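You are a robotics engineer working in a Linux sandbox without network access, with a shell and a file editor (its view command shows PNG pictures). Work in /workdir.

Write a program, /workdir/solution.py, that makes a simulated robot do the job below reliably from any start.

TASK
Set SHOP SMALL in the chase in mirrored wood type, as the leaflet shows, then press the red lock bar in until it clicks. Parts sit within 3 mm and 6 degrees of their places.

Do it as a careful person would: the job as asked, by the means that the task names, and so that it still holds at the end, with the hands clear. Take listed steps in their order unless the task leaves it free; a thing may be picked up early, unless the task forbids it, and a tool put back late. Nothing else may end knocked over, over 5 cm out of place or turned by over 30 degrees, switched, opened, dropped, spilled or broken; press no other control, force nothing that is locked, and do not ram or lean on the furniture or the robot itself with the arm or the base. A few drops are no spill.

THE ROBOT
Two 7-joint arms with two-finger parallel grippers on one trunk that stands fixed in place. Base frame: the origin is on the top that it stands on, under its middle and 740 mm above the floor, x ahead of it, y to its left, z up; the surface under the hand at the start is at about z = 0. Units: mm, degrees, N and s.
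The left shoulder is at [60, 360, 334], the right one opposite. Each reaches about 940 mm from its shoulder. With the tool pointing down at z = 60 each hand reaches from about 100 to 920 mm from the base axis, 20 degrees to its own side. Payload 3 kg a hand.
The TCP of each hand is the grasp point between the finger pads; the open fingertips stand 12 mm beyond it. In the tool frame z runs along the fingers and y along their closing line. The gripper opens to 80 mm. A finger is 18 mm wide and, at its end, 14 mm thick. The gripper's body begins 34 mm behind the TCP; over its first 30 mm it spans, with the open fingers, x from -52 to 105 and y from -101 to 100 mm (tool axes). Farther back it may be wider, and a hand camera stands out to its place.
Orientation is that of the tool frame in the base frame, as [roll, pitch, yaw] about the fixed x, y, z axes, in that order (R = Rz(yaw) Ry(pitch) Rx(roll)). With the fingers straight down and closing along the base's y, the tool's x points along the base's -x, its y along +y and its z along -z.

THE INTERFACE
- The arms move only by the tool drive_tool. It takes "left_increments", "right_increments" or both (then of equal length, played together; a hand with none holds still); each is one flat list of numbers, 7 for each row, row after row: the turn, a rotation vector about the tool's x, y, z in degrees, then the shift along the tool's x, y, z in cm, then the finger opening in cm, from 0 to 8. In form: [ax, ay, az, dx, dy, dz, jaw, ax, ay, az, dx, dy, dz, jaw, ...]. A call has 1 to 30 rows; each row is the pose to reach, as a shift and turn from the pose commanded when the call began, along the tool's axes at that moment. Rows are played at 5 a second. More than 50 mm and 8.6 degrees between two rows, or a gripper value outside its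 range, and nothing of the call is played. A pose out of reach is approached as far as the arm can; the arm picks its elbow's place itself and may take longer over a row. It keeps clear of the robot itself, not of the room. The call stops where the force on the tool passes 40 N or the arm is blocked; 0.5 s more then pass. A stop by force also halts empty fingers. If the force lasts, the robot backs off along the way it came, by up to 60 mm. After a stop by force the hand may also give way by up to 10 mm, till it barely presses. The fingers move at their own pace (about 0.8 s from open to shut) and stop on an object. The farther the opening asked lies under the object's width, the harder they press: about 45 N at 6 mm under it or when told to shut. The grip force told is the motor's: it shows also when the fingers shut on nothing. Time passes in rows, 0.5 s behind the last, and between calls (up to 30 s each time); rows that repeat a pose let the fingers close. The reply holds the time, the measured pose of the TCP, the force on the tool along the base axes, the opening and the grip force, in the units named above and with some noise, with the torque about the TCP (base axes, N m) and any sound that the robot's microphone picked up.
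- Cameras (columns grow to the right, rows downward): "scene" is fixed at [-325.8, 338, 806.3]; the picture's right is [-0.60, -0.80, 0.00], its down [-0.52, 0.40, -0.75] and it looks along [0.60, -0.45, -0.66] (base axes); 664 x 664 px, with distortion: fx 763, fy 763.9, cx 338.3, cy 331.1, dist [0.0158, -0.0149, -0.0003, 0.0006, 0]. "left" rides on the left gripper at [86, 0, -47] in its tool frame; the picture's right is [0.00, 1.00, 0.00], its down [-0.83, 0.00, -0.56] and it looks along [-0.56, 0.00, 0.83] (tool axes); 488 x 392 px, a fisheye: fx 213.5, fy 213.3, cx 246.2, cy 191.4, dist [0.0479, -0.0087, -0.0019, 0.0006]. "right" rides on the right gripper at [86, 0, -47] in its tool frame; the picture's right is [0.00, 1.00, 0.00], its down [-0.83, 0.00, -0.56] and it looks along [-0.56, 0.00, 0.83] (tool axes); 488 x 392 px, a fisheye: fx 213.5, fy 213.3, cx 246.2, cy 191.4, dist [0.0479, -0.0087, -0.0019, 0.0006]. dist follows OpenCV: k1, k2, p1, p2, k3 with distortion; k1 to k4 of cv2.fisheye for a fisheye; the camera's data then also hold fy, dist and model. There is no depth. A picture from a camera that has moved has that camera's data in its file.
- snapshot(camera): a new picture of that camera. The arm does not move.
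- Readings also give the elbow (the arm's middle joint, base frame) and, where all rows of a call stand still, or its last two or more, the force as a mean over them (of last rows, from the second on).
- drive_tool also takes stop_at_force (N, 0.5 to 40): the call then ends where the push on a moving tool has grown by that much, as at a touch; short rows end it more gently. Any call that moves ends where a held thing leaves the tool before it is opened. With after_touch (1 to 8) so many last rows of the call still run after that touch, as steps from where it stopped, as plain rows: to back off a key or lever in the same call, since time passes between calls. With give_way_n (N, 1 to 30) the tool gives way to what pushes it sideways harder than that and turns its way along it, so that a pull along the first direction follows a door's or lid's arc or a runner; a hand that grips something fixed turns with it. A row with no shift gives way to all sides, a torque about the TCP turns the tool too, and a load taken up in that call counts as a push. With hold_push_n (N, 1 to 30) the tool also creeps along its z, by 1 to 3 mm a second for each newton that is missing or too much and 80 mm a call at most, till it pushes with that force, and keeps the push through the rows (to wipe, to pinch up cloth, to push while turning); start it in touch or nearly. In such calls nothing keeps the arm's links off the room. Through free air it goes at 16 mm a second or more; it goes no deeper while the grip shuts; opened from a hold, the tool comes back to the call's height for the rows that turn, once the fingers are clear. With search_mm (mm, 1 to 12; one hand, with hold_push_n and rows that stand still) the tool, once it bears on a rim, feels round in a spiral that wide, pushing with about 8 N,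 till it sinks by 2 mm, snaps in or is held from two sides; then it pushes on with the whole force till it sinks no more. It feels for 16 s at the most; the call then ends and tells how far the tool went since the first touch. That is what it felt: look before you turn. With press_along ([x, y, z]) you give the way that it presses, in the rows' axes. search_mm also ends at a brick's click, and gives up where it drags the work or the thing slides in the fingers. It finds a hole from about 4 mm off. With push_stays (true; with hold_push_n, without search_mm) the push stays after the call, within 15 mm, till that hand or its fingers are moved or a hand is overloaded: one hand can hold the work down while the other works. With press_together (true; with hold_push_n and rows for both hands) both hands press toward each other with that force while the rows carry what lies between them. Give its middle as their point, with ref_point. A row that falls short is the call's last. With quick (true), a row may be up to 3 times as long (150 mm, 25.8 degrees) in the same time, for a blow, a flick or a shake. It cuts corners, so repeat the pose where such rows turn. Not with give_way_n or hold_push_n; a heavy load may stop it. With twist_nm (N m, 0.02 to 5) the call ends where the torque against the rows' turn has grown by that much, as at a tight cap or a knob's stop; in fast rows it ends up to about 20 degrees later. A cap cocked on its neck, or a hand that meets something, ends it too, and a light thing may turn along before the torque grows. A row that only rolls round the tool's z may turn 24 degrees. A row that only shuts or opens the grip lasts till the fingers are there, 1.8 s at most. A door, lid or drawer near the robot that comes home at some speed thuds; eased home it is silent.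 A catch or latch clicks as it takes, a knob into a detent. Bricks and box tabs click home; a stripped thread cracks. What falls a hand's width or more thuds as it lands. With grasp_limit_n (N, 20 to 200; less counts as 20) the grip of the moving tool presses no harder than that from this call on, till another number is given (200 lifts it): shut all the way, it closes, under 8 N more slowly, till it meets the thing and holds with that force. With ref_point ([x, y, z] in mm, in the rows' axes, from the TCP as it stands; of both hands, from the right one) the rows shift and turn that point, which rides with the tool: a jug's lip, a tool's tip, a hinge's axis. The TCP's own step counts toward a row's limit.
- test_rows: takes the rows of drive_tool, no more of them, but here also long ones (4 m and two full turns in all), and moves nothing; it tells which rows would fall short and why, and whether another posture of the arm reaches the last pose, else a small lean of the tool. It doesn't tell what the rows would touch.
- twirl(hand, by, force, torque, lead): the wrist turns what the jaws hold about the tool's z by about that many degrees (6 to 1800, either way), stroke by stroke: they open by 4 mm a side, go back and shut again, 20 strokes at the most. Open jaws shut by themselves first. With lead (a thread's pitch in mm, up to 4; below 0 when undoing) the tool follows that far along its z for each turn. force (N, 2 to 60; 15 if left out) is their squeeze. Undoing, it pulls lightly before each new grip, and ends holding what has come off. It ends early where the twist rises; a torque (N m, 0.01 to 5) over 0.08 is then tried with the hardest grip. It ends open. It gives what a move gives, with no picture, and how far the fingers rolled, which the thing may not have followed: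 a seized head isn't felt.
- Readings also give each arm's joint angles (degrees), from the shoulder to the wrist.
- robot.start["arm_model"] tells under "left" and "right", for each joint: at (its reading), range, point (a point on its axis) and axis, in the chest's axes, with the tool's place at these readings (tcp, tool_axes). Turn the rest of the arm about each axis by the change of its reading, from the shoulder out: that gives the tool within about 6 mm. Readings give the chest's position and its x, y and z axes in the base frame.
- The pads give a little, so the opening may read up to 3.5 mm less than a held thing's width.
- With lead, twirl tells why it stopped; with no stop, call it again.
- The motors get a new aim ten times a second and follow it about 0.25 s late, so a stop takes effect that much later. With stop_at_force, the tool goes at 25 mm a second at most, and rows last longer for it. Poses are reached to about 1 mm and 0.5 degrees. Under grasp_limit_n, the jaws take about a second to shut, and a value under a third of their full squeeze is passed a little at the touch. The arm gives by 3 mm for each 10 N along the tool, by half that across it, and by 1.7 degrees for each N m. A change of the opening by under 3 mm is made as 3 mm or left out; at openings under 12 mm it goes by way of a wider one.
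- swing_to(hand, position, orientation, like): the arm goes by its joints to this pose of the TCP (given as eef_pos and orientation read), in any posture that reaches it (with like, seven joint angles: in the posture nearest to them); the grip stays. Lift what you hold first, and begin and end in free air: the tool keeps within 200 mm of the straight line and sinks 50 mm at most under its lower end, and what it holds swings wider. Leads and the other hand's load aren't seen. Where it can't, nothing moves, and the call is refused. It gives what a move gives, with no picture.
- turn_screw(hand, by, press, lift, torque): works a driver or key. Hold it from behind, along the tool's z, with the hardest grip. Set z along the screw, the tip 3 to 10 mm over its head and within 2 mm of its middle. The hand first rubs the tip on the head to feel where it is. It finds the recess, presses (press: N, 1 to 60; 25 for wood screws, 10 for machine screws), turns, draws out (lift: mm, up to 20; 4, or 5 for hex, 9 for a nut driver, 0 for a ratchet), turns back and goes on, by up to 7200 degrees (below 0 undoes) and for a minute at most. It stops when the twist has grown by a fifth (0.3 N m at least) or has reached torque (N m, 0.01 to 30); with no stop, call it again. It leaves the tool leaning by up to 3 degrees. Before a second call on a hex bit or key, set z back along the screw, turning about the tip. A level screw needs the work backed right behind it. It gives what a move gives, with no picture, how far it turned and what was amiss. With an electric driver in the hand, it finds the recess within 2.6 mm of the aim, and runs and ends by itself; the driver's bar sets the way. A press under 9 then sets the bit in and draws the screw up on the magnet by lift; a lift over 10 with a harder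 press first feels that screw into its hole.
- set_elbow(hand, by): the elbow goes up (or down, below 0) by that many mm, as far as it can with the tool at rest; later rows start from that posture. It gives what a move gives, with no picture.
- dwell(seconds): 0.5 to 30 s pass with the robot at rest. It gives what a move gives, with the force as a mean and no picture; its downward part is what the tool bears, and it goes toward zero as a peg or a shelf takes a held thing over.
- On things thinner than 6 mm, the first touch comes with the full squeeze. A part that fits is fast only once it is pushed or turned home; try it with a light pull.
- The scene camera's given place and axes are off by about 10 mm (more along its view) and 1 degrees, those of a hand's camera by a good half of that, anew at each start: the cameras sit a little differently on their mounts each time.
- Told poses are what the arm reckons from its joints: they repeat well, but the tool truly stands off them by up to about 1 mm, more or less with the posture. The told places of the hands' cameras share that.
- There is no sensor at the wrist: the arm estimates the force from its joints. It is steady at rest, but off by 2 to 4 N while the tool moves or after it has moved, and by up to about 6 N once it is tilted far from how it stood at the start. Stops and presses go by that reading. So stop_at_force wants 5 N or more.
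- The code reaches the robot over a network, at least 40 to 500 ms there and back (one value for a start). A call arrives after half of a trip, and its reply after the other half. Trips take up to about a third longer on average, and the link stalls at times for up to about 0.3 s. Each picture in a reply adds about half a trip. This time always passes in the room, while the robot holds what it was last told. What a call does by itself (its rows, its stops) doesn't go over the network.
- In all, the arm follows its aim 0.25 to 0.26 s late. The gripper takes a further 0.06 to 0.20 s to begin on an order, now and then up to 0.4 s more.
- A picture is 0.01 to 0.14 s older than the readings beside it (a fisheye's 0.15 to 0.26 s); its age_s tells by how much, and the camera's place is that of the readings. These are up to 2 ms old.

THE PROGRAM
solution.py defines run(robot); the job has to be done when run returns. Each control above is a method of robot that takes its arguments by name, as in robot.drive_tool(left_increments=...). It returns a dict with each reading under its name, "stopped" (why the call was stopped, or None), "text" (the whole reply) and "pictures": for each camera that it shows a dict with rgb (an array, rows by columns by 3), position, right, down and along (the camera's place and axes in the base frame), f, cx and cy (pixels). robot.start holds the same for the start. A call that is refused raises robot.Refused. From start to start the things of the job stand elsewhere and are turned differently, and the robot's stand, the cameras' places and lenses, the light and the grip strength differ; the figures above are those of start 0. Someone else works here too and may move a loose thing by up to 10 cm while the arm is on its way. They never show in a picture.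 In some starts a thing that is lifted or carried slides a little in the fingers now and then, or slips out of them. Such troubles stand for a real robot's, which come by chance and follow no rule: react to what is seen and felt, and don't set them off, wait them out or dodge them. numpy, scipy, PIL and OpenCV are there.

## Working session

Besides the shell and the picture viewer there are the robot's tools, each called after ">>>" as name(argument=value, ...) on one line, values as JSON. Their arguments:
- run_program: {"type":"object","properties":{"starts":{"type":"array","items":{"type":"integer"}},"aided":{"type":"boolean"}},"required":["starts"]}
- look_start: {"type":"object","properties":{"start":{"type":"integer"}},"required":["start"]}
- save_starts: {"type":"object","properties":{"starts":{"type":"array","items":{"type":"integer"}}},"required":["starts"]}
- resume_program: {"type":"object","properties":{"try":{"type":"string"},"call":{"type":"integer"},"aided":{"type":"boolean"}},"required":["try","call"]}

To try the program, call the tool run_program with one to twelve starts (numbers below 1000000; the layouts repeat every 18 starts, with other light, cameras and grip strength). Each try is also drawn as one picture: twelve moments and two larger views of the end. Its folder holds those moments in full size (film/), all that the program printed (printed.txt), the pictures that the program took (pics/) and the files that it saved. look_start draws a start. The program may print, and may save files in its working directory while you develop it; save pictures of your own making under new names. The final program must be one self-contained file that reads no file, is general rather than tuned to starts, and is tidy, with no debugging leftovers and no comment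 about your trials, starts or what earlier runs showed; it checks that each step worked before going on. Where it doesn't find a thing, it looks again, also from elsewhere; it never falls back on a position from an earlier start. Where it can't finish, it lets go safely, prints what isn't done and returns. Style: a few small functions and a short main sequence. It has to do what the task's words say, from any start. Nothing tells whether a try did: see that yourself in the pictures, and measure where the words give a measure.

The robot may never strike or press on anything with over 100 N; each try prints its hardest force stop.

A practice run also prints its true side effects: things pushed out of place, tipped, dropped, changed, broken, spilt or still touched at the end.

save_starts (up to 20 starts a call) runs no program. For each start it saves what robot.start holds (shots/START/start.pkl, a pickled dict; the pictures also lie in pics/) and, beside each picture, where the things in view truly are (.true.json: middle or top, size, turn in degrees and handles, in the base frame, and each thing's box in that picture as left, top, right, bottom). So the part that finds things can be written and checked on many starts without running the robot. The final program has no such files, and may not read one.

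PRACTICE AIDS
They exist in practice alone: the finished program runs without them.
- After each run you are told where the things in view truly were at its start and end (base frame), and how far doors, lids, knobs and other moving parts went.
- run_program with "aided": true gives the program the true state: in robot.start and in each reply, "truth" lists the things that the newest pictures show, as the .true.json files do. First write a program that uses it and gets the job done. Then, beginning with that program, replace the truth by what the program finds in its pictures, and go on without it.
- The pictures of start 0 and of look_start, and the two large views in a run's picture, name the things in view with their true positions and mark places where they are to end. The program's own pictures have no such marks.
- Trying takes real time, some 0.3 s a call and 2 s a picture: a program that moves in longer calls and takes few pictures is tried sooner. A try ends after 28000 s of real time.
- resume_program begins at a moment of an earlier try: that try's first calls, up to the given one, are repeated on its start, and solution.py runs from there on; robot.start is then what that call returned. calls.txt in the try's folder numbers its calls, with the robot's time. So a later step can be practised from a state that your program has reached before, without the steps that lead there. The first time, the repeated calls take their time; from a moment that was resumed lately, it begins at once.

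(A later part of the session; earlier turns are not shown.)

```bash
cd /workdir/dev; cat p3_arm.py p4_job.py
```

```text
# ------------------------------------------------------------------ the arms

DOWN = pose(ry=180)
LIFT = 40    # how far a hand hovers above where it grips or lets go
PARK = np.array([-45.0, -35, 0, 125, 0, 90, -45])    # joint angles with the hand up and out to the side
TUCKED = (-65, 0, 165, 0, 80)    # the middle joints' angles with the hand drawn in, to pass the camera mast
PALM = [box((-24, -101, -100), (24, 101, -34)), box((-52, -45, -85), (-24, 45, -42)),
        box((24, -18, -85), (105, 18, -55)), box((66, -18, -55), (92, 18, -34))]
PALM_POINTS = outline(placed(np.eye(4), PALM, 3), 35)
MAST = [box((-48, -48, 0), (48, 48, 100)), box((-112, -30, 95), (78, 30, 128)),
        box((-25, -25, 0), (25, 25, 900), pose(z=110, ry=-18))]


def fingers(opening):
    """Tips and shanks, in the tool frame."""
    inner = opening / 2
    finger = [box((-9, inner, -9), (9, inner + 14.5, 12)), box((-11, inner, -36), (11, inner + 26, -9))]
    return finger + placed(pose(rz=180), finger)


@cache
def hand_points(opening):
    return np.vstack([PALM_POINTS, outline(fingers(opening)[::2], 9.5), outline(fingers(opening)[1::2], 30)])


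def raised(T, by=LIFT):
    return pose(z=by) @ T


class Arm:
    def __init__(self, robot, side):
        self.robot, self.side, self.out = robot, side, 1 if side == 'left' else -1
        model, chest = robot.start['arm_model'][side], robot.start['chest position']
        self.zero, self.axes, self.pivots = np.array(model['at']), unit(np.array(model['axis'])), np.add(model['point'], chest)
        self.low, self.high = (np.array(model['range']) + (4, -4)).T
        self.zero_tool = frame(np.add(model['tcp'], chest), Rotation.from_matrix(np.transpose(model['tool_axes'])))
        self.shoulder = self.pivots[0]
        self.base = placed(pose(*self.shoulder[:2]), [box((-155, -95, 0), (72, 95, 20)), box((-135, -70, 0), (62, 70, 140)),
                                                      box((-58, -58, 0), (58, 58, 390))])
        self.mount = np.eye(4)    # how the camera truly sits, against its told place
        self.jaw, self.parked, self.clicked = 80, False, False
        self.note(robot.start)

    def note(self, reply):
        self.tool = frame(reply[f'{self.side}_eef_pos'],
                          Rotation.from_euler('xyz', reply[f'{self.side}_orientation'], degrees=True))
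        self.joints = np.array(reply[f'{self.side}_joint angles'])
        self.width = reply[f'{self.side}_grip_width']
        self.clicked |= any(sound in str(reply.get('heard')) for sound in ('snap', 'click'))
        return reply

    def drive(self, poses=(), jaw=None, step=25, rest=0, **options):
        """Go in straight lines through poses, at most step mm a row, and rest there for some rows."""
        self.jaw = self.jaw if jaw is None else jaw
        path = [self.tool]
        for target in poses:
            start, way = path[-1], offset(inv(path[-1]) @ target)
            count = int(max(norm(way[:3]) / step, norm(way[3:]) / min(step, 8))) + 1
            path += [start @ pose(*way * (i + 1) / count) for i in range(count)]
        path = path[1:] + path[-1:] * rest
        for first in range(0, len(path), 30):
            rows = [offset(inv(self.tool) @ T) for T in path[first:first + 30]]
            flat = [float(v) for row in rows for v in (*row[3:], *row[:3] / 10, self.jaw / 10)]
            reply = self.note(self.robot.drive_tool(**{f'{self.side}_increments': flat}, **options))
            if reply['stopped']:
                return reply
        if apart(self.tool, path[-1])[0] > 8:
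            raise Setback(f"the {self.side} hand fell short")
        return reply

    def swing(self, joints, stride):
        """Go to a posture on a straight line of the joints, in legs so short that the arm keeps to it."""
        self.parked = False
        count = int(abs((joints - self.joints) * (1, 1, 1, 1, 1, 1, 0.4)).max() / stride) + 1
        for stop in np.linspace(self.joints, joints, count + 1)[1:]:
            target = self.chain(stop[None])[0][0]
            turn = Rotation.from_matrix(target[:3, :3]).as_euler('xyz', degrees=True)
            try:
                reply = self.note(self.robot.swing_to(hand=self.side, position=target[:3, 3].tolist(),
                                                      orientation=turn.tolist(), like=stop.tolist()))
            except self.robot.Refused as refusal:
                if stride < 10:
                    raise Setback(f'the {self.side} arm was refused a move: {refusal}') from None
                return self.swing(joints, stride / 2)
            if reply['stopped'] or not near(self.tool, target, 5):
                raise Setback(f"the {self.side} arm didn't arrive: {reply['stopped']}")

    def chain(self, joints):
        """For postures: the tool's poses, and the points and axes of the joints."""
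        T, pivots, axes = np.eye(4)[None].repeat(len(joints), 0), [], []
        for angles, pivot, axis in zip((joints - self.zero).T, self.pivots, self.axes):
            pivots.append(T[:, :3, :3] @ pivot + T[:, :3, 3])
            axes.append(T[:, :3, :3] @ axis)
            link = np.eye(4)[None].repeat(len(joints), 0)
            link[:, :3, :3] = Rotation.from_rotvec(np.outer(angles, axis), degrees=True).as_matrix()
            link[:, :3, 3] = pivot - link[:, :3, :3] @ pivot
            T = T @ link
        return T @ self.zero_tool, np.stack(pivots, 1), np.stack(axes, 1)

    def solve(self, targets, joints, rounds=25):
        """Postures for tool poses, each from a first guess, and whether they reach."""
        step = np.zeros_like(joints)
        for _ in range(rounds):
            tools, pivots, axes = self.chain(joints)
            turn = Rotation.from_matrix(targets[:, :3, :3] @ tools[:, :3, :3].swapaxes(1, 2)).as_rotvec()
            error = np.hstack([targets[:, :3, 3] - tools[:, :3, 3], 200 * turn])
            stuck = ((joints <= self.low) & (step <= 0)) | ((joints >= self.high) & (step >= 0))
            ease = np.where(stuck, 0.02, (1, 1, 0.4, 1, 1, 1, 1))
            J = np.concatenate([np.cross(axes, tools[:, None, :3, 3] - pivots), 200 * axes], 2) * ease[..., None]
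            step = np.degrees(J @ np.linalg.solve(J.swapaxes(1, 2) @ J + 30 * np.eye(6), error[..., None]))[..., 0] * ease
            joints = np.clip(joints + step / np.maximum(1, abs(step).max(1, keepdims=True) / 25), self.low, self.high)
        return joints, norm(error, axis=1) < 0.5

    def links(self, joints):
        """For postures: the tool's poses, and balls that cover the arm from the upper arm on, with their radii."""
        tools, pivots, axes = self.chain(joints)
        elbow, wrist, flange, back = pivots[:, 3], pivots[:, 4], pivots[:, 6], -tools[:, :3, 2]
        balls = [0.4 * pivots[:, 0] + 0.6 * elbow, elbow, (2 * elbow + wrist) / 3, (elbow + 2 * wrist) / 3,
                 wrist + 55 * axes[:, 5], wrist - 55 * axes[:, 5], flange + 107 * back, flange + 30 * back]
        return tools, np.stack(balls, 1), np.array([80, 100, 70, 75, 62, 62, 58, 58])

    def boxes(self, joints):
        """The room that this arm takes up in a posture."""
        tools, balls, radii = self.links(joints[None])
        shoulder = box((-58, -130, -75), (58, 130, 60), pose(*self.shoulder, rz=-self.out * joints[0]))
        return [*self.base, shoulder, *placed(tools[0], PALM + fingers(80)),
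                *[box(ball - 0.9 * r, ball + 0.9 * r) for ball, r in zip(balls[0], radii)]]

    def clearance(self, joints, points, tall, low=()):
        """For postures: the least gap to tall and low obstacles. The points ride with the tool."""
        tools, balls, radii = self.links(joints)
        return np.min([distance(carried(tools, points), [*tall, *low, *placed(np.eye(4), self.base, 8)]).min(1),
                       (distance(balls, [*tall, *low[:1]]) - radii).min(1),
                       (distance(balls[:, 4:], self.base) - radii[4:]).min(1)], axis=0)

    def postures(self, targets, tall, lift=LIFT):
        """For tool poses: the easiest posture a lift above each, from which it is reached, and its cost (inf if none)."""
        shapes = np.array([(*shape, roll) for roll in (-135, 45) for shape in
                           [(0, 20, 0, 130, 0, 30), (-30, 15, 10, 163, -115, 0), (30, 15, -10, 163, 115, 0)]], float)
        targets = np.repeat(targets, len(shapes), axis=0)
        guesses = np.resize(shapes, (len(targets), 7))
        reach = targets[:, :2, 3] - self.shoulder[:2]
        guesses[:, 0] -= self.out * np.degrees(np.arctan2(reach[:, 1], reach[:, 0]))
        lower, reached = self.solve(targets, guesses)
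        upper, hovers = self.solve(raised(targets, lift), lower, 8)
        good = reached & hovers & (abs(upper - lower).max(1) < 30) & (abs(lower[:, 2]) < 80) & (lower[:, 3] > 35)
        cost = np.where(good, 0, np.inf)
        for joints in (lower[good], upper[good]) if good.any() else ():
            gap = self.clearance(joints, PALM_POINTS, tall)
            slack = np.minimum(joints - self.low, self.high - joints)
            cost[good] += (np.where(gap > 0, np.exp(-abs(gap) / 8), np.inf) + np.exp(-slack / 5).sum(1)
                           + (joints[:, 2] / 70) ** 2 + (joints[:, 4] / 120) ** 2 + np.exp((35 - joints[:, 3]) / 12))
        best = cost.reshape(-1, len(shapes)).argmin(1) + np.arange(0, len(cost), len(shapes))
        return upper[best], cost[best]

    def detour(self, start, goal, clearance):
        """The postures to swing through on a short and low way to a goal posture; None if none is clear."""
        allowed = min(2, *clearance(np.array([start, goal])) - 1)
        asides = [(0, 0, 25), (0, 0, 60), (0, 0, 140), (0, 0, 280), *[(x, y, 40) for x, y in rectangle(80, 80)], (-170, 0, 60)]
        guesses = np.repeat(np.linspace(start, goal, 5), len(asides), axis=0)
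        targets = self.chain(guesses)[0]
        targets[:, :3, 3] += np.tile(asides, (5, 1))
        stops = self.solve(targets, guesses, 15)[0]
        stops = np.vstack([start, goal, stops[clearance(stops) > 2]])
        costs = norm(stops[:, None] - stops, axis=2) + 15 + 0.3 * self.chain(stops)[0][:, 2, 3]
        clear = {}
        while len(clear) < 400:
            before, path = dijkstra(costs, indices=0, return_predecessors=True)[1], [1]
            if before[1] < 0:
                break
            while path[0]:
                path.insert(0, before[path[0]])
            for a, b in set(zip(path, path[1:])) - set(clear):
                steps = np.linspace(stops[a], stops[b], int(abs(stops[a] - stops[b]).max() / 3) + 3)
                clear[a, b] = clearance(steps).min() >= allowed
                costs[a, b] *= clear[a, b]
            if all(clear[leg] for leg in zip(path, path[1:])):
                return list(stops[path[1:]])
        return None

    def route(self, start, goal, points, tall, low):
        """The postures to swing through on a clear way, if need be with the hand drawn in."""
        for stops in ([start, goal], [start, *[np.r_[end[0], TUCKED, end[6]] for end in (start, goal)], goal]):
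            ways = [self.detour(a, b, lambda joints: self.clearance(joints, points, tall, low))
                    for a, b in zip(stops, stops[1:])]
            if None not in ways:
                return sum(ways, [])
        raise Setback(f'the {self.side} arm finds no clear way')


# ------------------------------------------------------------------ what is where

def slab(height):
    return box((-2000, -2000, -500), (2000, 2000, height))


def hand_at(x, y, z, heading):
    """A tool pose with the fingers down and the camera looking along a heading."""
    return pose(x, y, z, rz=heading) @ DOWN


# Hand poses from which the left camera looks over the bench; the right one's are their mirror images.
OVERVIEW = [(420, 250, 310, 0), (400, 220, 310, 180)]
SEARCH = [(450, 480, 200, 0), (380, 480, 200, 180), (330, 60, 200, 0), (300, 60, 220, 180), (400, 250, 200, 90),
          (400, 250, 200, -90), (-20, 90, 320, 180), (640, 330, 320, -90), (640, 330, 320, 90)]


class Bench:
    """The robot at its bench, and what it knows of the things there."""

    def __init__(self, robot):
        self.robot = robot
        self.arms = [Arm(robot, 'left'), Arm(robot, 'right')]
        self.chase = self.leaflet = None
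        self.loose, self.set = [], []
        self.failed = []    # arms and tool poses with which a grip went wrong

    def other(self, arm):
        return self.arms[1 - self.arms.index(arm)]

    def tall(self, arm, parked=True):
        """What an arm has to keep clear of, with the other arm parked or as it stands."""
        other = self.other(arm)
        leaflet = [slab(275)] if self.leaflet is None else placed(self.leaflet, LEAFLET_BOXES, 8)
        return leaflet + placed(np.eye(4), MAST + other.boxes(PARK if parked else other.joints), 6)

    def low(self, but=None):
        """The bench, the chase and the parts, which the fingers have to keep clear of."""
        parts = [b for part in self.loose + self.set if part is not but for b in part.boxes(1.5)]
        return [slab(1.5)] + placed(self.chase, CHASE_WALLS + CHASE_PLATE, 1) + parts

    def travel(self, arm, joints, load=None):
        """Swing an arm to a posture above all parts, with the other arm out of its way."""
        other = self.other(arm)
        if not other.parked and joints is not PARK:
            self.travel(other, PARK)
        points = np.vstack([hand_points(round(arm.width)), *([] if load is None else [load])])
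        low = [slab(32)] + [b for part in self.loose + self.set if part.middle[2] > 17 for b in part.boxes(3)]
        for stop in arm.route(arm.joints, joints, points, self.tall(arm, parked=False), low):
            arm.swing(stop, 50 if load is None else 25)
        arm.parked = joints is PARK

    def hover(self, arm, tool):
        joints, cost = arm.postures(tool[None], self.tall(arm), 0)
        if np.isinf(cost[0]):
            raise Setback(f"the {arm.side} hand can't get there")
        self.travel(arm, joints[0])

    def snap(self, arm, jaw=None):
        arm.drive(jaw=jaw, rest=2 if jaw in (None, arm.jaw) else 5)
        other = self.other(arm)
        picture = self.robot.snapshot(camera=arm.side)['pictures'][arm.side]
        return View(picture, arm, MAST + arm.base + other.boxes(other.joints))

    def views(self, arm, tools):
        """Pictures from those of some tool poses that the arm can get to."""
        for tool in tools:
            try:
                self.hover(arm, tool)
            except Setback:
                continue
            yield self.snap(arm, 80)

    def sweep(self, spots):
        for arm in self.arms:
            yield from self.views(arm, [hand_at(x, arm.out * y, z, arm.out * turn) for x, y, z, turn in spots])

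    def blinds(self):
        return placed(self.leaflet, LEAFLET_BOXES, 6) + placed(self.chase, [box((-85, -77, 0), (85, 77, RIM + 1))]) + \
            [b for part in self.set for b in part.boxes(1)]

    def notice(self, view):
        """Bring the list of loose parts up to date with a view."""
        found, kept = find_parts(view, self.blinds()), []
        for old in self.loose:
            again = refit(old, view, placed(self.leaflet, LEAFLET_BOXES, 6))
            twins = [part for part in found if distance(part.middle[None], old.boxes(6)) < 0]
            found = [part for part in found if part not in twins]
            best = min(twins + [again] * bool(again.support > 0.5), key=lambda part: part.doubt, default=None)
            if best and best.doubt < max(old.doubt, 350):
                kept.append(best)
            elif best or again.doubt - 400 * (1 - again.support) > 400:
                kept.append(old)
        self.loose = kept + found

    def survey(self):
        """Find the chase, the leaflet and the parts, and measure against the chase how the cameras sit."""
        for arm in self.arms:
            arm.drive([raised(arm.tool, max(0, 320 - arm.tool[2, 3]))], 80)
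        views, further = list(self.sweep(OVERVIEW)), self.sweep([(x, y, 320, turn) for x, y, _, turn in SEARCH])
        self.chase, self.leaflet = find_chase(views), find_leaflet(views)
        while self.chase is None or self.leaflet is None:
            views.append(next(further, None))
            if views[-1] is None:
                raise Setback("the chase or the leaflet can't be found")
            self.chase, self.leaflet = find_chase(views), find_leaflet(views)
        for arm in self.arms[::-1]:
            close = list(self.views(arm, [self.chase @ pose(rz=turn) @ hand_at(-15, 0, 120, 0) for turn in (0, 90, 180)]))
            self.chase = calibrate(arm, close + [view for view in views if view.arm is arm], self.chase)
            views += close
        self.leaflet = fit_leaflet(views, self.leaflet)[0]
        for view in views:
            self.notice(view)

    def find(self, name):
        """A loose part of this name; the one nearest to the chase goes first."""
        further = self.sweep(OVERVIEW + SEARCH)
        while not any(part.name == name for part in self.loose):
            view = next(further, None)
            if view is None:
                raise Setback(f"the {name} can't be found")
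            self.notice(view)
        return min((part for part in self.loose if part.name == name),
                   key=lambda part: norm(part.middle - self.chase[:3, 3]))


# ------------------------------------------------------------------ choosing a grip

SPARE = 12    # how much wider than a part the fingers come down


@dataclass(eq=False)
class Grip:
    pose: np.ndarray       # of the tool in the part's frame, once the jaws are shut
    width: float
    cost: float = 0
    twist: float = 0       # the jaws may come down turned or shifted, and draw the part in as they shut
    shift: float = 0

    @property
    def opening(self):
        return round(self.width + SPARE + 2 * abs(self.shift) + abs(self.twist) / 2)

    def tool(self, T):
        """The tool's pose at a part in this pose, before the jaws shut."""
        tool = T @ self.pose
        return pose(*tool[:3, 3], rz=self.twist) @ pose(*-tool[:3, 3]) @ tool @ pose(y=self.shift)


@dataclass
class Move:
    """A way to carry a part, with the arm's postures above both ends."""
    arm: Arm
    grip: Grip
    start: np.ndarray
    cost: float
    goal: np.ndarray = None
    end: np.ndarray = None
    sets: bool = False    # into the chase, rather than on to the bench


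def setting_grips(kind):
    height, width = kind.grip
    return [Grip(pose(z=height, rz=turn) @ DOWN, width) for turn in (0, 180)]


@cache
def laying_grips(kind):
    """Grips from all sides and at several depths."""
    onto = [pose(rz=90), np.eye(4), pose(rx=90)]
    grips = [Grip(pose(*point) @ onto[axis] @ pose(ry=lean) @ pose(z=back, rz=turn) @ DOWN, width, back / 10)
             for point, axis, width in kind.holds for lean in np.arange(0, 360, 7.5) for turn in (0, 180)
             for back in (0, 4, 7, 10)]
    return [g for g in grips if distance(carried(g.pose, hand_points(g.width + 2)), kind.boxes).min() > 0.5]


def sweeping(grips):
    """Grips for a part in a tight spot."""
    grips = [replace(g, cost=g.cost + abs(twist) / 15 + abs(shift) / 12, twist=twist, shift=shift)
             for g in grips for twist in (-30, -15, 0, 15, 30) for shift in (-24, -12, 0, 12, 24)]
    return [g for g in grips if g.opening <= 80]


def from_above(grip, rest):
    tool = rest @ grip.pose
    return tool[2, 2] < -0.49 and abs(tool[2, 1]) < 0.2 and carried(tool, hand_points(grip.opening))[:, 2].min() > 1.5


def righted(kind, grip):
    """How a part that is turned upright is let go: a little tipped, as the hand can't lean far enough."""
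    return min((kind.resting(pose(0, 0, 0, *grip.pose[:3, 1] * tip)) for tip in (-12, 12)),
               key=lambda T: (T @ grip.pose)[2, 2])


def approaches(bench, arm, part, tools, openings, most=150):
    """For tool poses at a part: the postures above them and their costs (inf where the hand has no room)."""
    joints, costs = np.zeros((len(tools), 7)), np.full(len(tools), np.inf)
    tall = bench.tall(arm)
    obstacles = tall + bench.low(but=part)
    lean = np.degrees(np.arccos(np.clip(-tools[:, 2, 2], -1, 1)))
    for opening in set(openings):
        mine = (lean < 61) & (abs(tools[:, 2, 1]) < 0.2) & (np.array(openings) == opening)
        gap = distance(carried(tools[mine], hand_points(opening)), obstacles).min(1, initial=np.inf)
        costs[mine] = np.where(gap > 0, np.exp(-abs(gap) / 2) + (lean[mine] / 35) ** 2, np.inf)
    free = np.isfinite(costs)
    if free.any():
        joints[free], strain = arm.postures(tools[free], tall)
        costs[free] += strain
    return joints, costs


def pickups(bench, part, grips):
    """The ways to take a part up with these grips, the easiest first."""
    moves, tools = [], np.array([g.tool(part.pose) for g in grips]).reshape(-1, 4, 4)
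    for arm in bench.arms:
        for grip, tool, start, cost in zip(grips, tools, *approaches(bench, arm, part, tools, [g.opening for g in grips])):
            if np.isfinite(cost):
                failures = sum(arm is a and near(T, tool) for a, T in bench.failed)
                there = near(arm.tool, raised(tool))
                moves.append(Move(arm, grip, start, cost + grip.cost + 0.4 * arm.parked + 4 * failures - 2 * there))
    return sorted(moves, key=lambda move: move.cost)


def plan_setting(bench, part, goal):
    """The easiest move that takes a part straight to its goal in the chase; None if there is none."""
    moves = []
    goals = [goal, goal @ pose(rz=180)] if part.kind.either_way else [goal]
    for move in pickups(bench, part, setting_grips(part.kind)):
        ends, costs = move.arm.postures(np.array(goals) @ move.grip.pose, bench.tall(move.arm), LIFT - BED)
        moves += [replace(move, goal=T, end=end, sets=True, cost=move.cost + cost + abs(end - move.start).max() / 400)
                  for T, end, cost in zip(goals, ends, costs) if np.isfinite(cost)]
    return min(moves, key=lambda move: move.cost, default=None)


def free_spots(bench, part):
    """A few places near the chase with room for a part and the fingers, the roomiest first."""
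    spots = carried(bench.chase, np.array([(x, y, 3.0) for x in range(-360, 361, 30) for y in range(-210, 31, 30)]))
    tall = placed(bench.leaflet, LEAFLET_BOXES) + MAST + [b for arm in bench.arms for b in arm.base]
    room = np.minimum(distance(spots, bench.low()[1:]) - part.kind.size.max() / 2, distance(spots, tall) - 110)
    chosen = []
    for i in np.argsort(-room):
        if room[i] > 12 and len(chosen) < 5 and all(norm(spots[i] - spot) > 100 for spot in chosen):
            chosen.append(spots[i])
    return [pose(x, y) for x, y, _ in chosen]


def plan_laying(bench, part, goal):
    """A move that lays a part out on the bench: ready to be set if possible, else ready to be turned upright."""
    kind, upright = part.kind, part.pose[2, 2] > 0.7
    lying = kind.resting(pose(0, 0, 0, *offset(part.pose)[3:]))
    grips = [g for g in laying_grips(kind) if from_above(g, lying)]
    turning = grips if upright else [g for g in grips if from_above(g, righted(kind, g))]
    spots = np.array([spot @ turn for spot in free_spots(bench, part) for turn in headings(45)]).reshape(-1, 4, 4)

    def reach(arm, grip, rest):
        return approaches(bench, arm, part, spots @ rest @ grip.pose, [grip.width + SPARE] * len(spots))

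    aims = [(np.eye(4), turning, setting_grips(kind), 0), (lying, grips, turning, 3)][:2 - upright]
    found = []
    for rest, now, later, extra in aims + [(aims[-1][0], sweeping(grips), *aims[-1][2:])]:
        onward = np.min([reach(arm, grip, rest)[1] for arm in bench.arms for grip in later], axis=0)
        moves = []
        for move in pickups(bench, part, now)[:8]:
            let_go = rest if upright or rest is lying else righted(kind, move.grip)
            ends, costs = reach(move.arm, move.grip, let_go)
            moves += [(spot @ rest, replace(move, goal=spot @ let_go, end=end,
                                            cost=move.cost + cost + extra + abs(end - move.start).max() / 200))
                      for spot, end, cost in zip(spots, ends, costs + onward) if np.isfinite(cost)]
        good = (move for settled, move in sorted(moves, key=lambda m: m[1].cost)[:10]
                if rest is lying or plan_setting(bench, Part(part.name, settled), goal))
        found += itertools.islice(good, 1)
        if any(move.cost < 5.5 + extra for move in found):
            break
    return min(found, key=lambda move: move.cost, default=None)
```

```bash
cd /workdir/dev; cat p5_main.py; cat x_job.py; cat lib.py; cat t_mock.py; cat mock.sh; cat ed.py; ls /workdir /workdir/tries 2>/dev/null
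```

```text
# ------------------------------------------------------------------ handling

def line_up(bench, name, goal):
    """Hover over a part until a fresh picture bears out the plan for it; return the part and the move."""
    for looks in range(8):
        part = bench.find(name)
        move = plan_setting(bench, part, goal) or plan_laying(bench, part, goal)
        if move is None:
            raise Setback(f'there is no way to grip the {name}')
        if looks and near(move.arm.tool, raised(move.grip.tool(part.pose))):
            return part, move
        bench.travel(move.arm, move.start)
        bench.notice(bench.snap(move.arm, 80))
    raise Setback(f"the {name} can't be made out")


def holds(move):
    return move.grip.width - 4 < move.arm.width < move.grip.width + 2


def check_hold(part, move):
    if not holds(move):
        raise Setback(f'the {part.name} slipped out')


def take(bench, part, move):
    arm, tool = move.arm, move.grip.tool(part.pose)
    arm.drive([raised(tool, 30)], move.grip.opening, rest=2)
    if not arm.drive([tool], step=2.5, stop_at_force=8)['stopped']:
        arm.drive(jaw=0, rest=5)
    bench.loose.remove(part)
    if not holds(move):
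        bench.failed.append((arm, tool))
        release(arm, move.grip.opening)
        raise Setback(f"the {part.name} wasn't gripped")
    arm.drive([raised(tool)], step=12)


def carry(bench, part, move):
    """Bring a held part over its goal; return a view from there and how the part sits in the hand."""
    arm, held = move.arm, inv(move.grip.pose)
    check_hold(part, move)
    bench.travel(arm, move.end, carried(held, part.kind.skin))
    view = bench.snap(arm)
    check_hold(part, move)
    return view, in_hand(part, view, held)


def in_hand(part, view, held):
    """How a part sits in the hand that took a view, starting from how it should."""
    model = Part(part.name, view.tool @ held).edges(view)
    if part.kind.colour == 'black':
        body = edges(WOOD, prism(rectangle(*part.kind.size[:2] / 2), 0, 19.7), 1.5)
        model = np.vstack([model, body[body[:, 2] < 19]])
    T, support = fit(model, [view], view.tool @ held, (2.5, 0.7, 2.5, 0.3, 3, 1), (8, 5, 3, 2, 2), pivot=view.tool)
    print('held', part.name, offset(inv(view.tool) @ T @ inv(held)), '%.2f' % support)
    return inv(view.tool) @ T


def release(arm, width):
    arm.drive(jaw=width, rest=4)
    arm.drive([raised(arm.tool)], step=12)


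def lay(bench, part, move, held):
    """Put a held part down on the bench."""
    move.arm.drive([raised(move.goal, -0.5) @ inv(held)], step=2.5, stop_at_force=8)
    release(move.arm, move.grip.width + SPARE)
    settled = pose(*move.goal[:2, 3], rz=heading(move.goal)) if move.goal[2, 2] > 0.7 else move.goal
    bench.loose.append(Part(part.name, settled, 400))


def locate_chase(bench, view, blinds=()):
    """The chase's pose as the arm that took the view has to reckon with it."""
    blinds = [*blinds, *[b for part in bench.set for b in part.boxes(1.5)]]
    T, support = fit(CHASE_EDGES, [view], bench.chase, (2, 2, 1, 0.3, 0.3, 0.5), blinds=blinds)
    if support < 0.5:
        raise Setback("the chase can't be made out")
    return T


def seat(bench, part, move, view, held, slot):
    """Lower a held part into the chase with room to spare, feel it home and let go of it."""
    arm = move.arm
    place = locate_chase(bench, view, placed(arm.tool @ held, part.kind.boxes, 2)) @ slot
    flip = inv(bench.chase @ slot) @ move.goal

    def go(x, y, z, turn=0, step=2.5, **touch):
        reply = arm.drive([place @ pose(x, y, z, rz=turn) @ flip @ inv(held)], step=step, **touch)
        check_hold(part, move)
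        if touch: print('   ', np.array([x, y, z]), '->', (inv(place) @ arm.tool @ held)[:3, 3], reply[arm.side + '_contact_force'])
        return (inv(place) @ arm.tool @ held)[:3, 3]

    def sink(x, y, z, turn=0, short_by=4):
        height = go(x, y, z, turn, stop_at_force=8)[2]
        if height > max(z, 0) + short_by:
            raise Setback(f'the {part.name} met something on its way in')
        return height

    if part.name == 'bar':
        go(0, 0, 26)
        sink(0, 0, -2, short_by=7)
    elif part.name == 'strip':
        go(0, 0, 16, 20, step=6)
        go(0, 0, max(2, sink(0, 0, 2, 20)))
        sink(0, 0, -2)
    else:
        y = -2 if slot[1, 3] > 0 else 0
        z = 13 if slot[0, 3] - part.kind.size[0] / 2 < 6 - HALF_WIDTH else 3    # over the rim for a row's last
        go(-6, y, 28)
        sink(-6, y, z)
        x = go(3, y, z, step=0.7, stop_at_force=6)[0]
        if x < -1.5:
            x = go(3, y, z, step=0.7, stop_at_force=10)[0]
        z = sink(x, y, -2)
        if y:
            go(x, 0.7, z + 0.3)
    release(arm, move.grip.width + 4)
    return Part(part.name, bench.chase @ slot @ flip)


def deviation(bench, view, part):
    """How far a part in the chase is from where it should be: its shift and turn, and how much of it is seen."""
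    chase = locate_chase(bench, view)
    others = [b for other in bench.set if other is not part for b in other.boxes()] + placed(chase, CHASE_WALLS)
    place = chase @ inv(bench.chase) @ part.pose
    seen = refit(Part(part.name, place), view, others, (2, 2, 0.1, 0.3, 0.3, 3))
    error = np.r_[(seen.middle - Part(part.name, place).middle) @ chase[:3, :3], apart(place, seen.pose)[1]]
    print('set', part.name, error, '%.2f' % seen.support)
    return error, seen.support


def let_go(bench):
    """Put down whatever a hand holds, and lift the hands clear."""
    for arm in bench.arms:
        if arm.jaw == 0 and arm.width > 5:
            arm.drive([raised(arm.tool, 12 - arm.tool[2, 3])], step=2.5, stop_at_force=7)
            arm.drive(jaw=min(80, arm.width + 4), rest=4)
        if arm.tool[2, 3] < 70:
            arm.drive([raised(arm.tool, 70 - arm.tool[2, 3])], step=12)


def set_part(bench, name, slot):
    for _ in range(8):
        move = None
        try:
            part, move = line_up(bench, name, bench.chase @ slot)
            take(bench, part, move)
            view, held = carry(bench, part, move)
            if move.sets:
                bench.set.append(seat(bench, part, move, view, held, slot))
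                return deviation(bench, bench.snap(move.arm, 80), bench.set[-1])
            lay(bench, part, move, held)
        except Setback as setback:
            print('SETBACK', setback, bench.robot.n)
            let_go(bench)
            if move is None:
                raise
            bench.notice(bench.snap(move.arm, 80))
    raise Setback(f"the {name} won't go in")


def hand_over_chase(bench, spot, opening):
    """Hover with the handier arm over a tool pose in the chase; return the arm, that pose and the chase."""
    options = [(arm, T, *arm.postures((bench.chase @ T)[None], bench.tall(arm), 45))
               for arm in bench.arms for T in (spot, spot @ pose(rz=180))]
    arm, T, joints, cost = min(options, key=lambda o: o[3][0] + o[0].parked + abs(o[2] - o[0].joints).max() / 200)
    if np.isinf(cost[0]):
        raise Setback("no hand can get to the chase")
    bench.travel(arm, joints[0])
    return arm, T, locate_chase(bench, bench.snap(arm, opening))


def push_up(bench, parts, gap, places, opening, tip):
    """Push parts across a gap, away from the lock bar's side, with the fingertips at a height."""
    edge = min(carried(inv(bench.chase) @ part.pose, part.kind.skin)[:, 1].min() for part in parts)
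    arm, tool, chase = hand_over_chase(bench, hand_at(0, edge - 9, tip + 12, 90), opening)
    for x in places:
        above, behind, home, back = (chase @ pose(x, y, z) @ tool for y, z in ((-4, 25), (-4, 0), (gap + 1.3, 0), (gap - 3, 0)))
        arm.drive([above])
        if arm.drive([behind], step=2.5, stop_at_force=8)['stopped']:
            raise Setback('the fingers met something in the chase')
        reply = arm.drive([home], step=2, rest=1)
        print('  pushed', offset(inv(home) @ arm.tool), reply[arm.side + '_contact_force'])
        arm.drive([back, raised(back, 25)], step=8)
    arm.drive([raised(chase @ tool, 45)])
    view = bench.snap(arm, 80)
    for part in parts:
        part.pose = pose(*bench.chase[:3, 1] * gap) @ part.pose
    for part in parts:
        deviation(bench, view, part)


def press_bar(bench):
    arm, tool, chase = hand_over_chase(bench, hand_at(0, BAR_Y, BED + 36 + 12, 90), 0)
    for force in (15, 28, 37):
        arm.drive([raised(chase @ tool, 10)])
        arm.drive([raised(chase @ tool, -22)], step=1.5, stop_at_force=force)
        print('pressed', force, (arm.tool - chase @ tool)[2, 3], [a.clicked for a in bench.arms])
        if any(arm.clicked for arm in bench.arms):
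            break
    arm.drive([raised(chase @ tool, 60)])
    view = bench.snap(arm, 80)
    for part in bench.set:
        deviation(bench, view, part)


# ------------------------------------------------------------------ the job

FAR_Y, STRIP_Y, NEAR_Y, BAR_Y = 36.6, 10.6, -15.4, -47.0
STRIP_GAP, ROW_GAP = 30, 18.2    # how far short of their places these are let go, as a finger has to fit in behind


def row(names, y):
    """Names and slots, from the chase's right wall leftward."""
    ends = HALF_WIDTH - np.cumsum([0] + [KINDS[name].size[0] for name in names])
    return [(name, pose((right + left) / 2, y, BED)) for name, right, left in zip(names, ends, ends[1:])]


def job(bench):
    bench.survey()
    print(len(bench.loose), '; '.join(show(p) for p in bench.loose))
    for name, slot in row([*'SHOP', 'block'], FAR_Y):
        set_part(bench, name, slot)
    set_part(bench, 'strip', pose(0, STRIP_Y - STRIP_GAP, BED))
    push_up(bench, bench.set[-1:], STRIP_GAP, [0], 80, BED + 3)
    for name, slot in row('SMALL', NEAR_Y - ROW_GAP):
        set_part(bench, name, slot)
    push_up(bench, bench.set[-5:], ROW_GAP, [39, -45, -9], 12, RIM + 1.5)
    set_part(bench, 'bar', pose(0, BAR_Y, BED))
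    press_bar(bench)

def run(robot):
    robot = Spy(robot)
    bench = Bench(robot)
    try:
        job(bench)
    except Exception as e:
        print(traceback.format_exc()); say('FAILED', repr(e))
    say('cpu %.0f' % time.process_time(), 'chase', bench.chase[:3, 3], '%.1f' % heading(bench.chase))
    pickle.dump(dict(log=LOG, calls=CALLS, chase=bench.chase, leaflet=bench.leaflet, mounts={a.side: a.mount for a in bench.arms}, start={k: v for k, v in robot.start.items() if k != 'pictures'}), open('log.pkl', 'wb'))
import pickle,time,sys,json,glob
exec(''.join(open(f'/workdir/dev/{f}.py').read() for f in ('p1_geometry','p2_vision','p3_arm','p4_job')))
np.set_printoptions(suppress=True,precision=1,linewidth=170)
def yaw(T): return np.degrees(np.arctan2(T[1, 0], T[0, 0]))
def show(p): return '%s(%.1f,%.1f,%.1f y%.1f r%.0f s%.2f)' % (p.name, *p.middle, yaw(p.pose), p.doubt, p.support)
class FakeRobot:
    Refused=KeyError
def load(run):
    d=pickle.load(open(glob.glob(f'/workdir/runs/{run}/log.pkl')[0],'rb'))
    r=FakeRobot(); r.start=d['start']; b=Bench(r); b.chase,b.leaflet=d['chase'],d['leaflet']
    arms={a.side:a for a in b.arms}; V=[]
    for a in b.arms: a.mount=d['mounts'][a.side]
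    for e in d['log']:
        a=arms[e['side']]; a.tool,a.width=e['tool'],e['width']; v=View(e['picture'],a,e['blinds']); v.n=e['n']; v.truth=e['truth']; v.width=e['width']; V.append(v)
    return b,V,d
def draw(view,im,P,col,k,r=10):
    for p in view.project(P):
        if abs(p).max()<2000: cv2.circle(im,(int((p[0]+.5)*k*16-8),int((p[1]+.5)*k*16-8)),r,col,-1,cv2.LINE_AA,4)
def big(view,k): return cv2.resize(view.lens['rgb'],None,fx=k,fy=k,interpolation=cv2.INTER_CUBIC)
def sheet(ims,name,cols=3):
    while len(ims)%cols: ims.append(np.zeros_like(ims[0]))
    cv2.imwrite(name,np.vstack([np.hstack(ims[i:i+cols]) for i in range(0,len(ims),cols)])[...,::-1])
def overlay(v,part,blinds=(),k=6,half=48):
    c=v.project(part.middle[None])[0].astype(int); x0,y0=np.clip(c-half,0,(488-2*half,392-2*half))
    im=cv2.resize(v.lens['rgb'][y0:y0+2*half,x0:x0+2*half],None,fx=k,fy=k,interpolation=cv2.INTER_CUBIC)
    pts,pix,out=find_edges(v,part.edges(v),part.pose,2,blinds)
    pr=v.project(carried(part.pose,pts))
    for p,q,o in zip(pr,pix,out):
        ok=np.isfinite(q).all() and abs((p-q)@o)<.8
        P=tuple(((p-(x0,y0)+.5)*k).astype(int).tolist()); cv2.circle(im,P,2,(0,255,0) if ok else (255,0,0),-1)
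        if np.isfinite(q).all() and not ok: cv2.line(im,P,tuple(((q-(x0,y0)+.5)*k).astype(int).tolist()),(255,255,0),1)
    cv2.putText(im,'%s %.2f'%(part.name,part.support),(5,20),0,.6,(255,255,255),2)
    return im
NAMES={'spacing block':'block','spacing strip':'strip','lock bar':'bar'}
def true_parts(things):
    out=[]
    for t in things or []:
        n=t['name']; n=n[-1].upper() if n.startswith('type letter') else NAMES.get(n)
        if n is None: continue
        T=pose(*t['centre'],rz=t['yaw'])
        if n=='bar' and t['tilt']>45: out.append(Part(n,pose(*t['centre'][:2],0,rz=t['yaw'])@KINDS[n].resting(pose(rx=90))))
        else: out.append(Part(n,pose(*t['centre'][:2],t['foot_top_z'][0],rz=t['yaw'])))
    return out
exec(open('/workdir/dev/lib.py').read())
exec(open('/workdir/dev/p5_main.py').read())
import traceback,builtins
RUNS={0:'017_start0',**{s:f'019_start{s}' for s in (1,3,4,5,6)},**{s:f'020_start{s}' for s in (2,7,8,9,10,11,12,13,14,15,16,17)}}
def layout(s):
    b,V,d=load(RUNS[s]); things=[]
    for v in V[:10]:
        for t in v.truth or []:
            if all(norm(np.subtract(t['centre'],u['centre']))>12 for u in things): things.append(t)
    b=Bench(b.robot); b.chase,b.leaflet=d['chase'],d['leaflet']; b.loose=true_parts(things)
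    for a in b.arms: a.joints=PARK.copy(); a.tool=a.chain(PARK[None])[0][0]; a.parked=True
    return b
stats={}
def drive(self,poses=(),jaw=None,step=25,rest=0,**o):
    self.jaw=self.jaw if jaw is None else jaw; self.width=self.jaw if self.jaw else getattr(self,'held',0)
    for T in poses:
        j,ok=self.solve(T[None],self.joints[None],40); self.joints=j[0]; self.tool=T
        if not ok[0]: out.append('!unreached')
    return {'stopped':None,self.side+'_contact_force':[0,0,0]}
def swing(self,j,stride): stats['deg']+=abs(j-self.joints).max(); stats['n']+=1; self.joints=j.copy(); self.tool=self.chain(j[None])[0][0]; self.parked=False
Arm.drive,Arm.swing=drive,swing
_r=Arm.route
def route(self,start,goal,points,tall,low):
    t=time.time()
    try: r=_r(self,start,goal,points,tall,low)
    except Setback:
        builtins.print(self.side,self.joints,self.tool[:3,3],goal,self.chain(goal[None])[0][0,:3,3],self.clearance(np.array([self.joints,goal]),points,tall,low)); raise
    if time.time()-t>2: builtins.print('slow route %.0f'%(time.time()-t),self.joints,*r)
    return r
Arm.route=route
Bench.snap=lambda self,arm,jaw=None:(arm.drive(jaw=jaw),None)[1]
Bench.notice=lambda self,v:None
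Bench.survey=lambda self:None
in_hand=lambda part,view,held:held
locate_chase=lambda b,v,bl=():b.chase
deviation=lambda *a:(np.zeros(4),1)
_take=take
def take(b,p,m):
    m.arm.held=m.grip.width; out.append('%s%s%s%.0f'%(p.name[:2],m.arm.side[0],'' if m.sets else '*',m.cost)+('(%d,%d)'%(m.grip.twist,m.grip.shift))*bool(m.grip.twist or m.grip.shift)); _take(b,p,m)
def print(*a):
    if isinstance(a[0],str) and a[0]=='SETBACK': out.append('[%s]'%a[1])
if __name__=='__main__':
  for s in map(int,sys.argv[1:]) if sys.argv[1:] else range(18):
    out=[]; stats.update(deg=0,n=0); b=layout(s); b.robot.n=0; t=time.time(); n=len(b.loose)
    try: job(b)
    except Setback as e: out.append('FAILED '+str(e)+' '+' '.join(show(p)[:18] for p in b.loose if p.name in str(e).split()))
    builtins.print(s,n,' '.join(out),'| %d swings %.0f deg %.0fs'%(stats['n'],stats['deg'],time.time()-t),flush=True)
#!/bin/bash
cd /workdir/dev; export OMP_NUM_THREADS=1 OPENBLAS_NUM_THREADS=1
a=("$@"); [ ${#a[@]} = 0 ] && a=($(seq 0 17)); h=$(( (${#a[@]}+1)/2 ))
python t_mock.py "${a[@]:0:$h}" > /tmp/m1 2>&1 &
: > /tmp/m2; [ ${#a[@]} -gt 1 ] && python t_mock.py "${a[@]:$h}" > /tmp/m2 2>&1; wait; cat /tmp/m1 /tmp/m2
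def sub(f,a,b):
    s=open(f).read(); assert s.count(a)==1,(f,a,s.count(a)); open(f,'w').write(s.replace(a,b))
def cut(f,a,b,new):
    s=open(f).read(); i=s.index(a); j=s.index(b,i+1) if b else len(s); open(f,'w').write(s[:i]+new+s[j:])
/workdir:
__pycache__
dev
pics
runs
shots
solution.py
start0
```

```bash
cd /workdir/dev; ./mk.sh p1_geometry.py p2_vision.py p3_arm.py p4_job.py p5_main.py dbg.py x_job.py
```

```text
built
```

>>> run_program(starts=[1,2,4,5], aided=true)

```text
start 1: the program ran to its end; ended at 674 s after 406 calls; force stops 0; side effects: none; picture: runs/021_start1/film.png
truly, at the start (base frame, mm): type letter s middle [246.0, 0.0, 12.0], turned -5.0 degrees; type letter h middle [303.0, 168.0, 12.0], turned -132.0 degrees; type letter o middle [373.0, 242.0, 12.0], turned 105.0 degrees; type letter p middle [460.0, 165.0, 12.0], turned 60.0 degrees; type letter s middle [596.0, 150.0, 12.0], turned -56.0 degrees; type letter m middle [456.0, 33.0, 12.0], turned -105.0 degrees; type letter a middle [230.0, 126.0, 12.0], turned -9.0 degrees; type letter l middle [393.0, 117.0, 12.0], turned 95.0 degrees; type letter l middle [336.0, 66.0, 12.0], turned 145.0 degrees; spacing block middle [236.0, -285.0, 9.0], turned 15.0 degrees; spacing strip middle [285.0, -476.0, 9.0], turned -98.0 degrees; lock bar middle [181.0, -154.0, 10.0], turned 46.0 degrees; type setting leaflet middle [633.0, -114.0, 133.0], turned -86.0 degrees
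truly, at the end (base frame, mm): type letter s middle [417.0, -154.0, 18.0], turned -90.0 degrees; type letter h middle [417.0, -128.0, 18.0], turned -90.0 degrees; type letter o middle [417.0, -101.0, 18.0], turned 90.0 degrees; type letter p middle [417.0, -76.0, 18.0], turned -90.0 degrees; type letter s middle [364.0, -154.0, 18.0], turned -90.0 degrees; type letter m middle [364.0, -124.0, 18.0], turned -90.0 degrees; type letter a middle [364.0, -90.0, 18.0], turned -90.0 degrees; type letter l middle [365.0, -44.0, 18.0], turned -90.0 degrees; type letter l middle [364.0, -64.0, 18.0], turned -90.0 degrees; spacing block middle [416.0, -50.0, 15.0], turned -90.0 degrees; spacing strip middle [390.0, -100.0, 15.0], turned -90.0 degrees; lock bar middle [333.0, -100.0, 24.0], turned -90.0 degrees; type setting leaflet middle [633.0, -114.0, 133.0], turned -86.0 degrees
cpu 39 chase [379.4 -99.4   0. ] -90.0

start 2: the program ran to its end; ended at 306 s after 185 calls; force stops 0; side effects: none; picture: runs/021_start2/film.png
truly, at the start (base frame, mm): type letter s middle [489.0, 232.0, 12.0], turned -3.0 degrees; type letter h middle [161.0, 194.0, 12.0], turned 102.0 degrees; type letter o middle [213.0, 325.0, 12.0], turned 37.0 degrees; type letter p middle [233.0, 30.0, 12.0], turned 144.0 degrees; type letter s middle [427.0, 234.0, 12.0], turned 167.0 degrees; type letter m middle [468.0, 137.0, 12.0], turned -161.0 degrees; type letter a middle [509.0, 11.0, 12.0], turned 171.0 degrees; type letter l middle [416.0, 59.0, 12.0], turned 177.0 degrees; type letter l middle [225.0, 109.0, 12.0], turned -141.0 degrees; spacing block middle [478.0, -252.0, 9.0], turned -154.0 degrees; type setting leaflet middle [650.0, -51.0, 133.0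], turned -91.0 degrees
truly, at the end (base frame, mm): type letter s middle [489.0, 232.0, 12.0], turned -3.0 degrees; type letter h middle [161.0, 194.0, 12.0], turned 102.0 degrees; type letter o middle [213.0, 325.0, 12.0], turned 37.0 degrees; type letter p middle [233.0, 30.0, 12.0], turned 144.0 degrees; type letter s middle [416.0, -153.0, 18.0], turned 89.0 degrees; type letter m middle [468.0, 137.0, 12.0], turned -161.0 degrees; type letter a middle [509.0, 11.0, 12.0], turned 171.0 degrees; type letter l middle [416.0, 59.0, 12.0], turned 177.0 degrees; type letter l middle [225.0, 109.0, 12.0], turned -141.0 degrees; spacing block middle [478.0, -252.0, 9.0], turned -154.0 degrees; spacing strip middle [201.0, -300.0, 9.0], turned 11.0 degrees; lock bar middle [185.0, -166.0, 10.0], turned -14.0 degrees
FAILED Setback("the H can't be made out")
cpu 24 chase [379.8 -99.7   0. ] -90.1

start 4: the program ran to its end; ended at 642 s after 360 calls; force stops 0; side effects: none; picture: runs/021_start4/film.png
truly, at the start (base frame, mm): type letter s middle [88.0, 73.0, 12.0], turned 98.0 degrees; type letter h middle [386.0, 73.0, 12.0], turned 58.0 degrees; type letter o middle [211.0, -34.0, 12.0], turned 163.0 degrees; type letter p middle [440.0, 185.0, 12.0], turned -140.0 degrees; type letter s middle [314.0, 244.0, 12.0], turned 87.0 degrees; type letter m middle [210.0, 62.0, 12.0], turned -25.0 degrees; type letter a middle [252.0, 331.0, 12.0], turned 140.0 degrees; type letter l middle [379.0, 362.0, 12.0], turned -152.0 degrees; type letter l middle [243.0, 133.0, 12.0], turned -87.0 degrees; spacing block middle [247.0, -439.0, 9.0], turned 4.0 degrees; spacing strip middle [192.0, -203.0, 9.0], turned -98.0 degrees; lock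 bar middle [439.0, -285.0, 10.0], turned 105.0 degrees; type setting leaflet middle [596.0, -9.0, 133.0], turned -91.0 degrees
truly, at the end (base frame, mm): type letter l middle [379.0, 362.0, 12.0], turned -152.0 degrees; type letter l middle [297.0, -15.0, 18.0], turned -90.0 degrees; spacing block middle [366.0, -1.0, 15.0], turned -90.0 degrees; spacing strip middle [340.0, -51.0, 15.0], turned -90.0 degrees; type setting leaflet middle [596.0, -9.0, 133.0], turned -91.0 degrees
FAILED Setback('the right arm was refused a move: it found no way there; nothing moved')
cpu 42 chase [330.4 -50.3   0. ] -90.1

start 5: the program ran to its end; ended at 644 s after 394 calls; force stops 0; side effects: none; picture: runs/021_start5/film.png
truly, at the start (base frame, mm): type letter s middle [297.0, 439.0, 12.0], turned -145.0 degrees; type letter h middle [214.0, 299.0, 12.0], turned 157.0 degrees; type letter o middle [326.0, 296.0, 12.0], turned 122.0 degrees; type letter p middle [195.0, 14.0, 12.0], turned 121.0 degrees; type letter s middle [374.0, 369.0, 12.0], turned -33.0 degrees; type letter m middle [466.0, 146.0, 12.0], turned -22.0 degrees; type letter a middle [239.0, 132.0, 12.0], turned -10.0 degrees; type letter l middle [292.0, 124.0, 12.0], turned 165.0 degrees; type letter l middle [272.0, 38.0, 12.0], turned 0.0 degrees; spacing block middle [562.0, -235.0, 9.0], turned -78.0 degrees; spacing strip middle [447.0, -170.0, 9.0], turned 40.0 degrees; lock bar middle [332.0, -166.0, 10.0], turned 102.0 degrees; type setting leaflet middle [648.0, 55.0, 133.0], turned -91.0 degrees
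truly, at the end (base frame, mm): type letter s middle [347.0, -54.0, 18.0], turned 90.0 degrees; type letter h middle [417.0, -28.0, 18.0], turned -90.0 degrees; type letter o middle [417.0, -1.0, 18.0], turned 90.0 degrees; type letter p middle [417.0, 24.0, 18.0], turned -90.0 degrees; type letter s middle [417.0, -54.0, 18.0], turned -90.0 degrees; type letter m middle [346.0, -24.0, 18.0], turned -90.0 degrees; type letter a middle [347.0, 9.0, 18.0], turned -90.0 degrees; type letter l middle [289.0, 111.0, 14.0], turned -84.0 degrees; type letter l middle [346.0, 35.0, 18.0], turned -90.0 degrees; spacing block middle [417.0, 50.0, 15.0], turned -90.0 degrees; spacing strip middle [390.0, 0.0, 15.0], turned 90.0 degrees; lock bar middle [332.0, -166.0, 10.0], turned 102.0 degrees
FAILED Setback("the L can't be found")
cpu 27 chase [379.9  -0.1   0. ] -90.0
```

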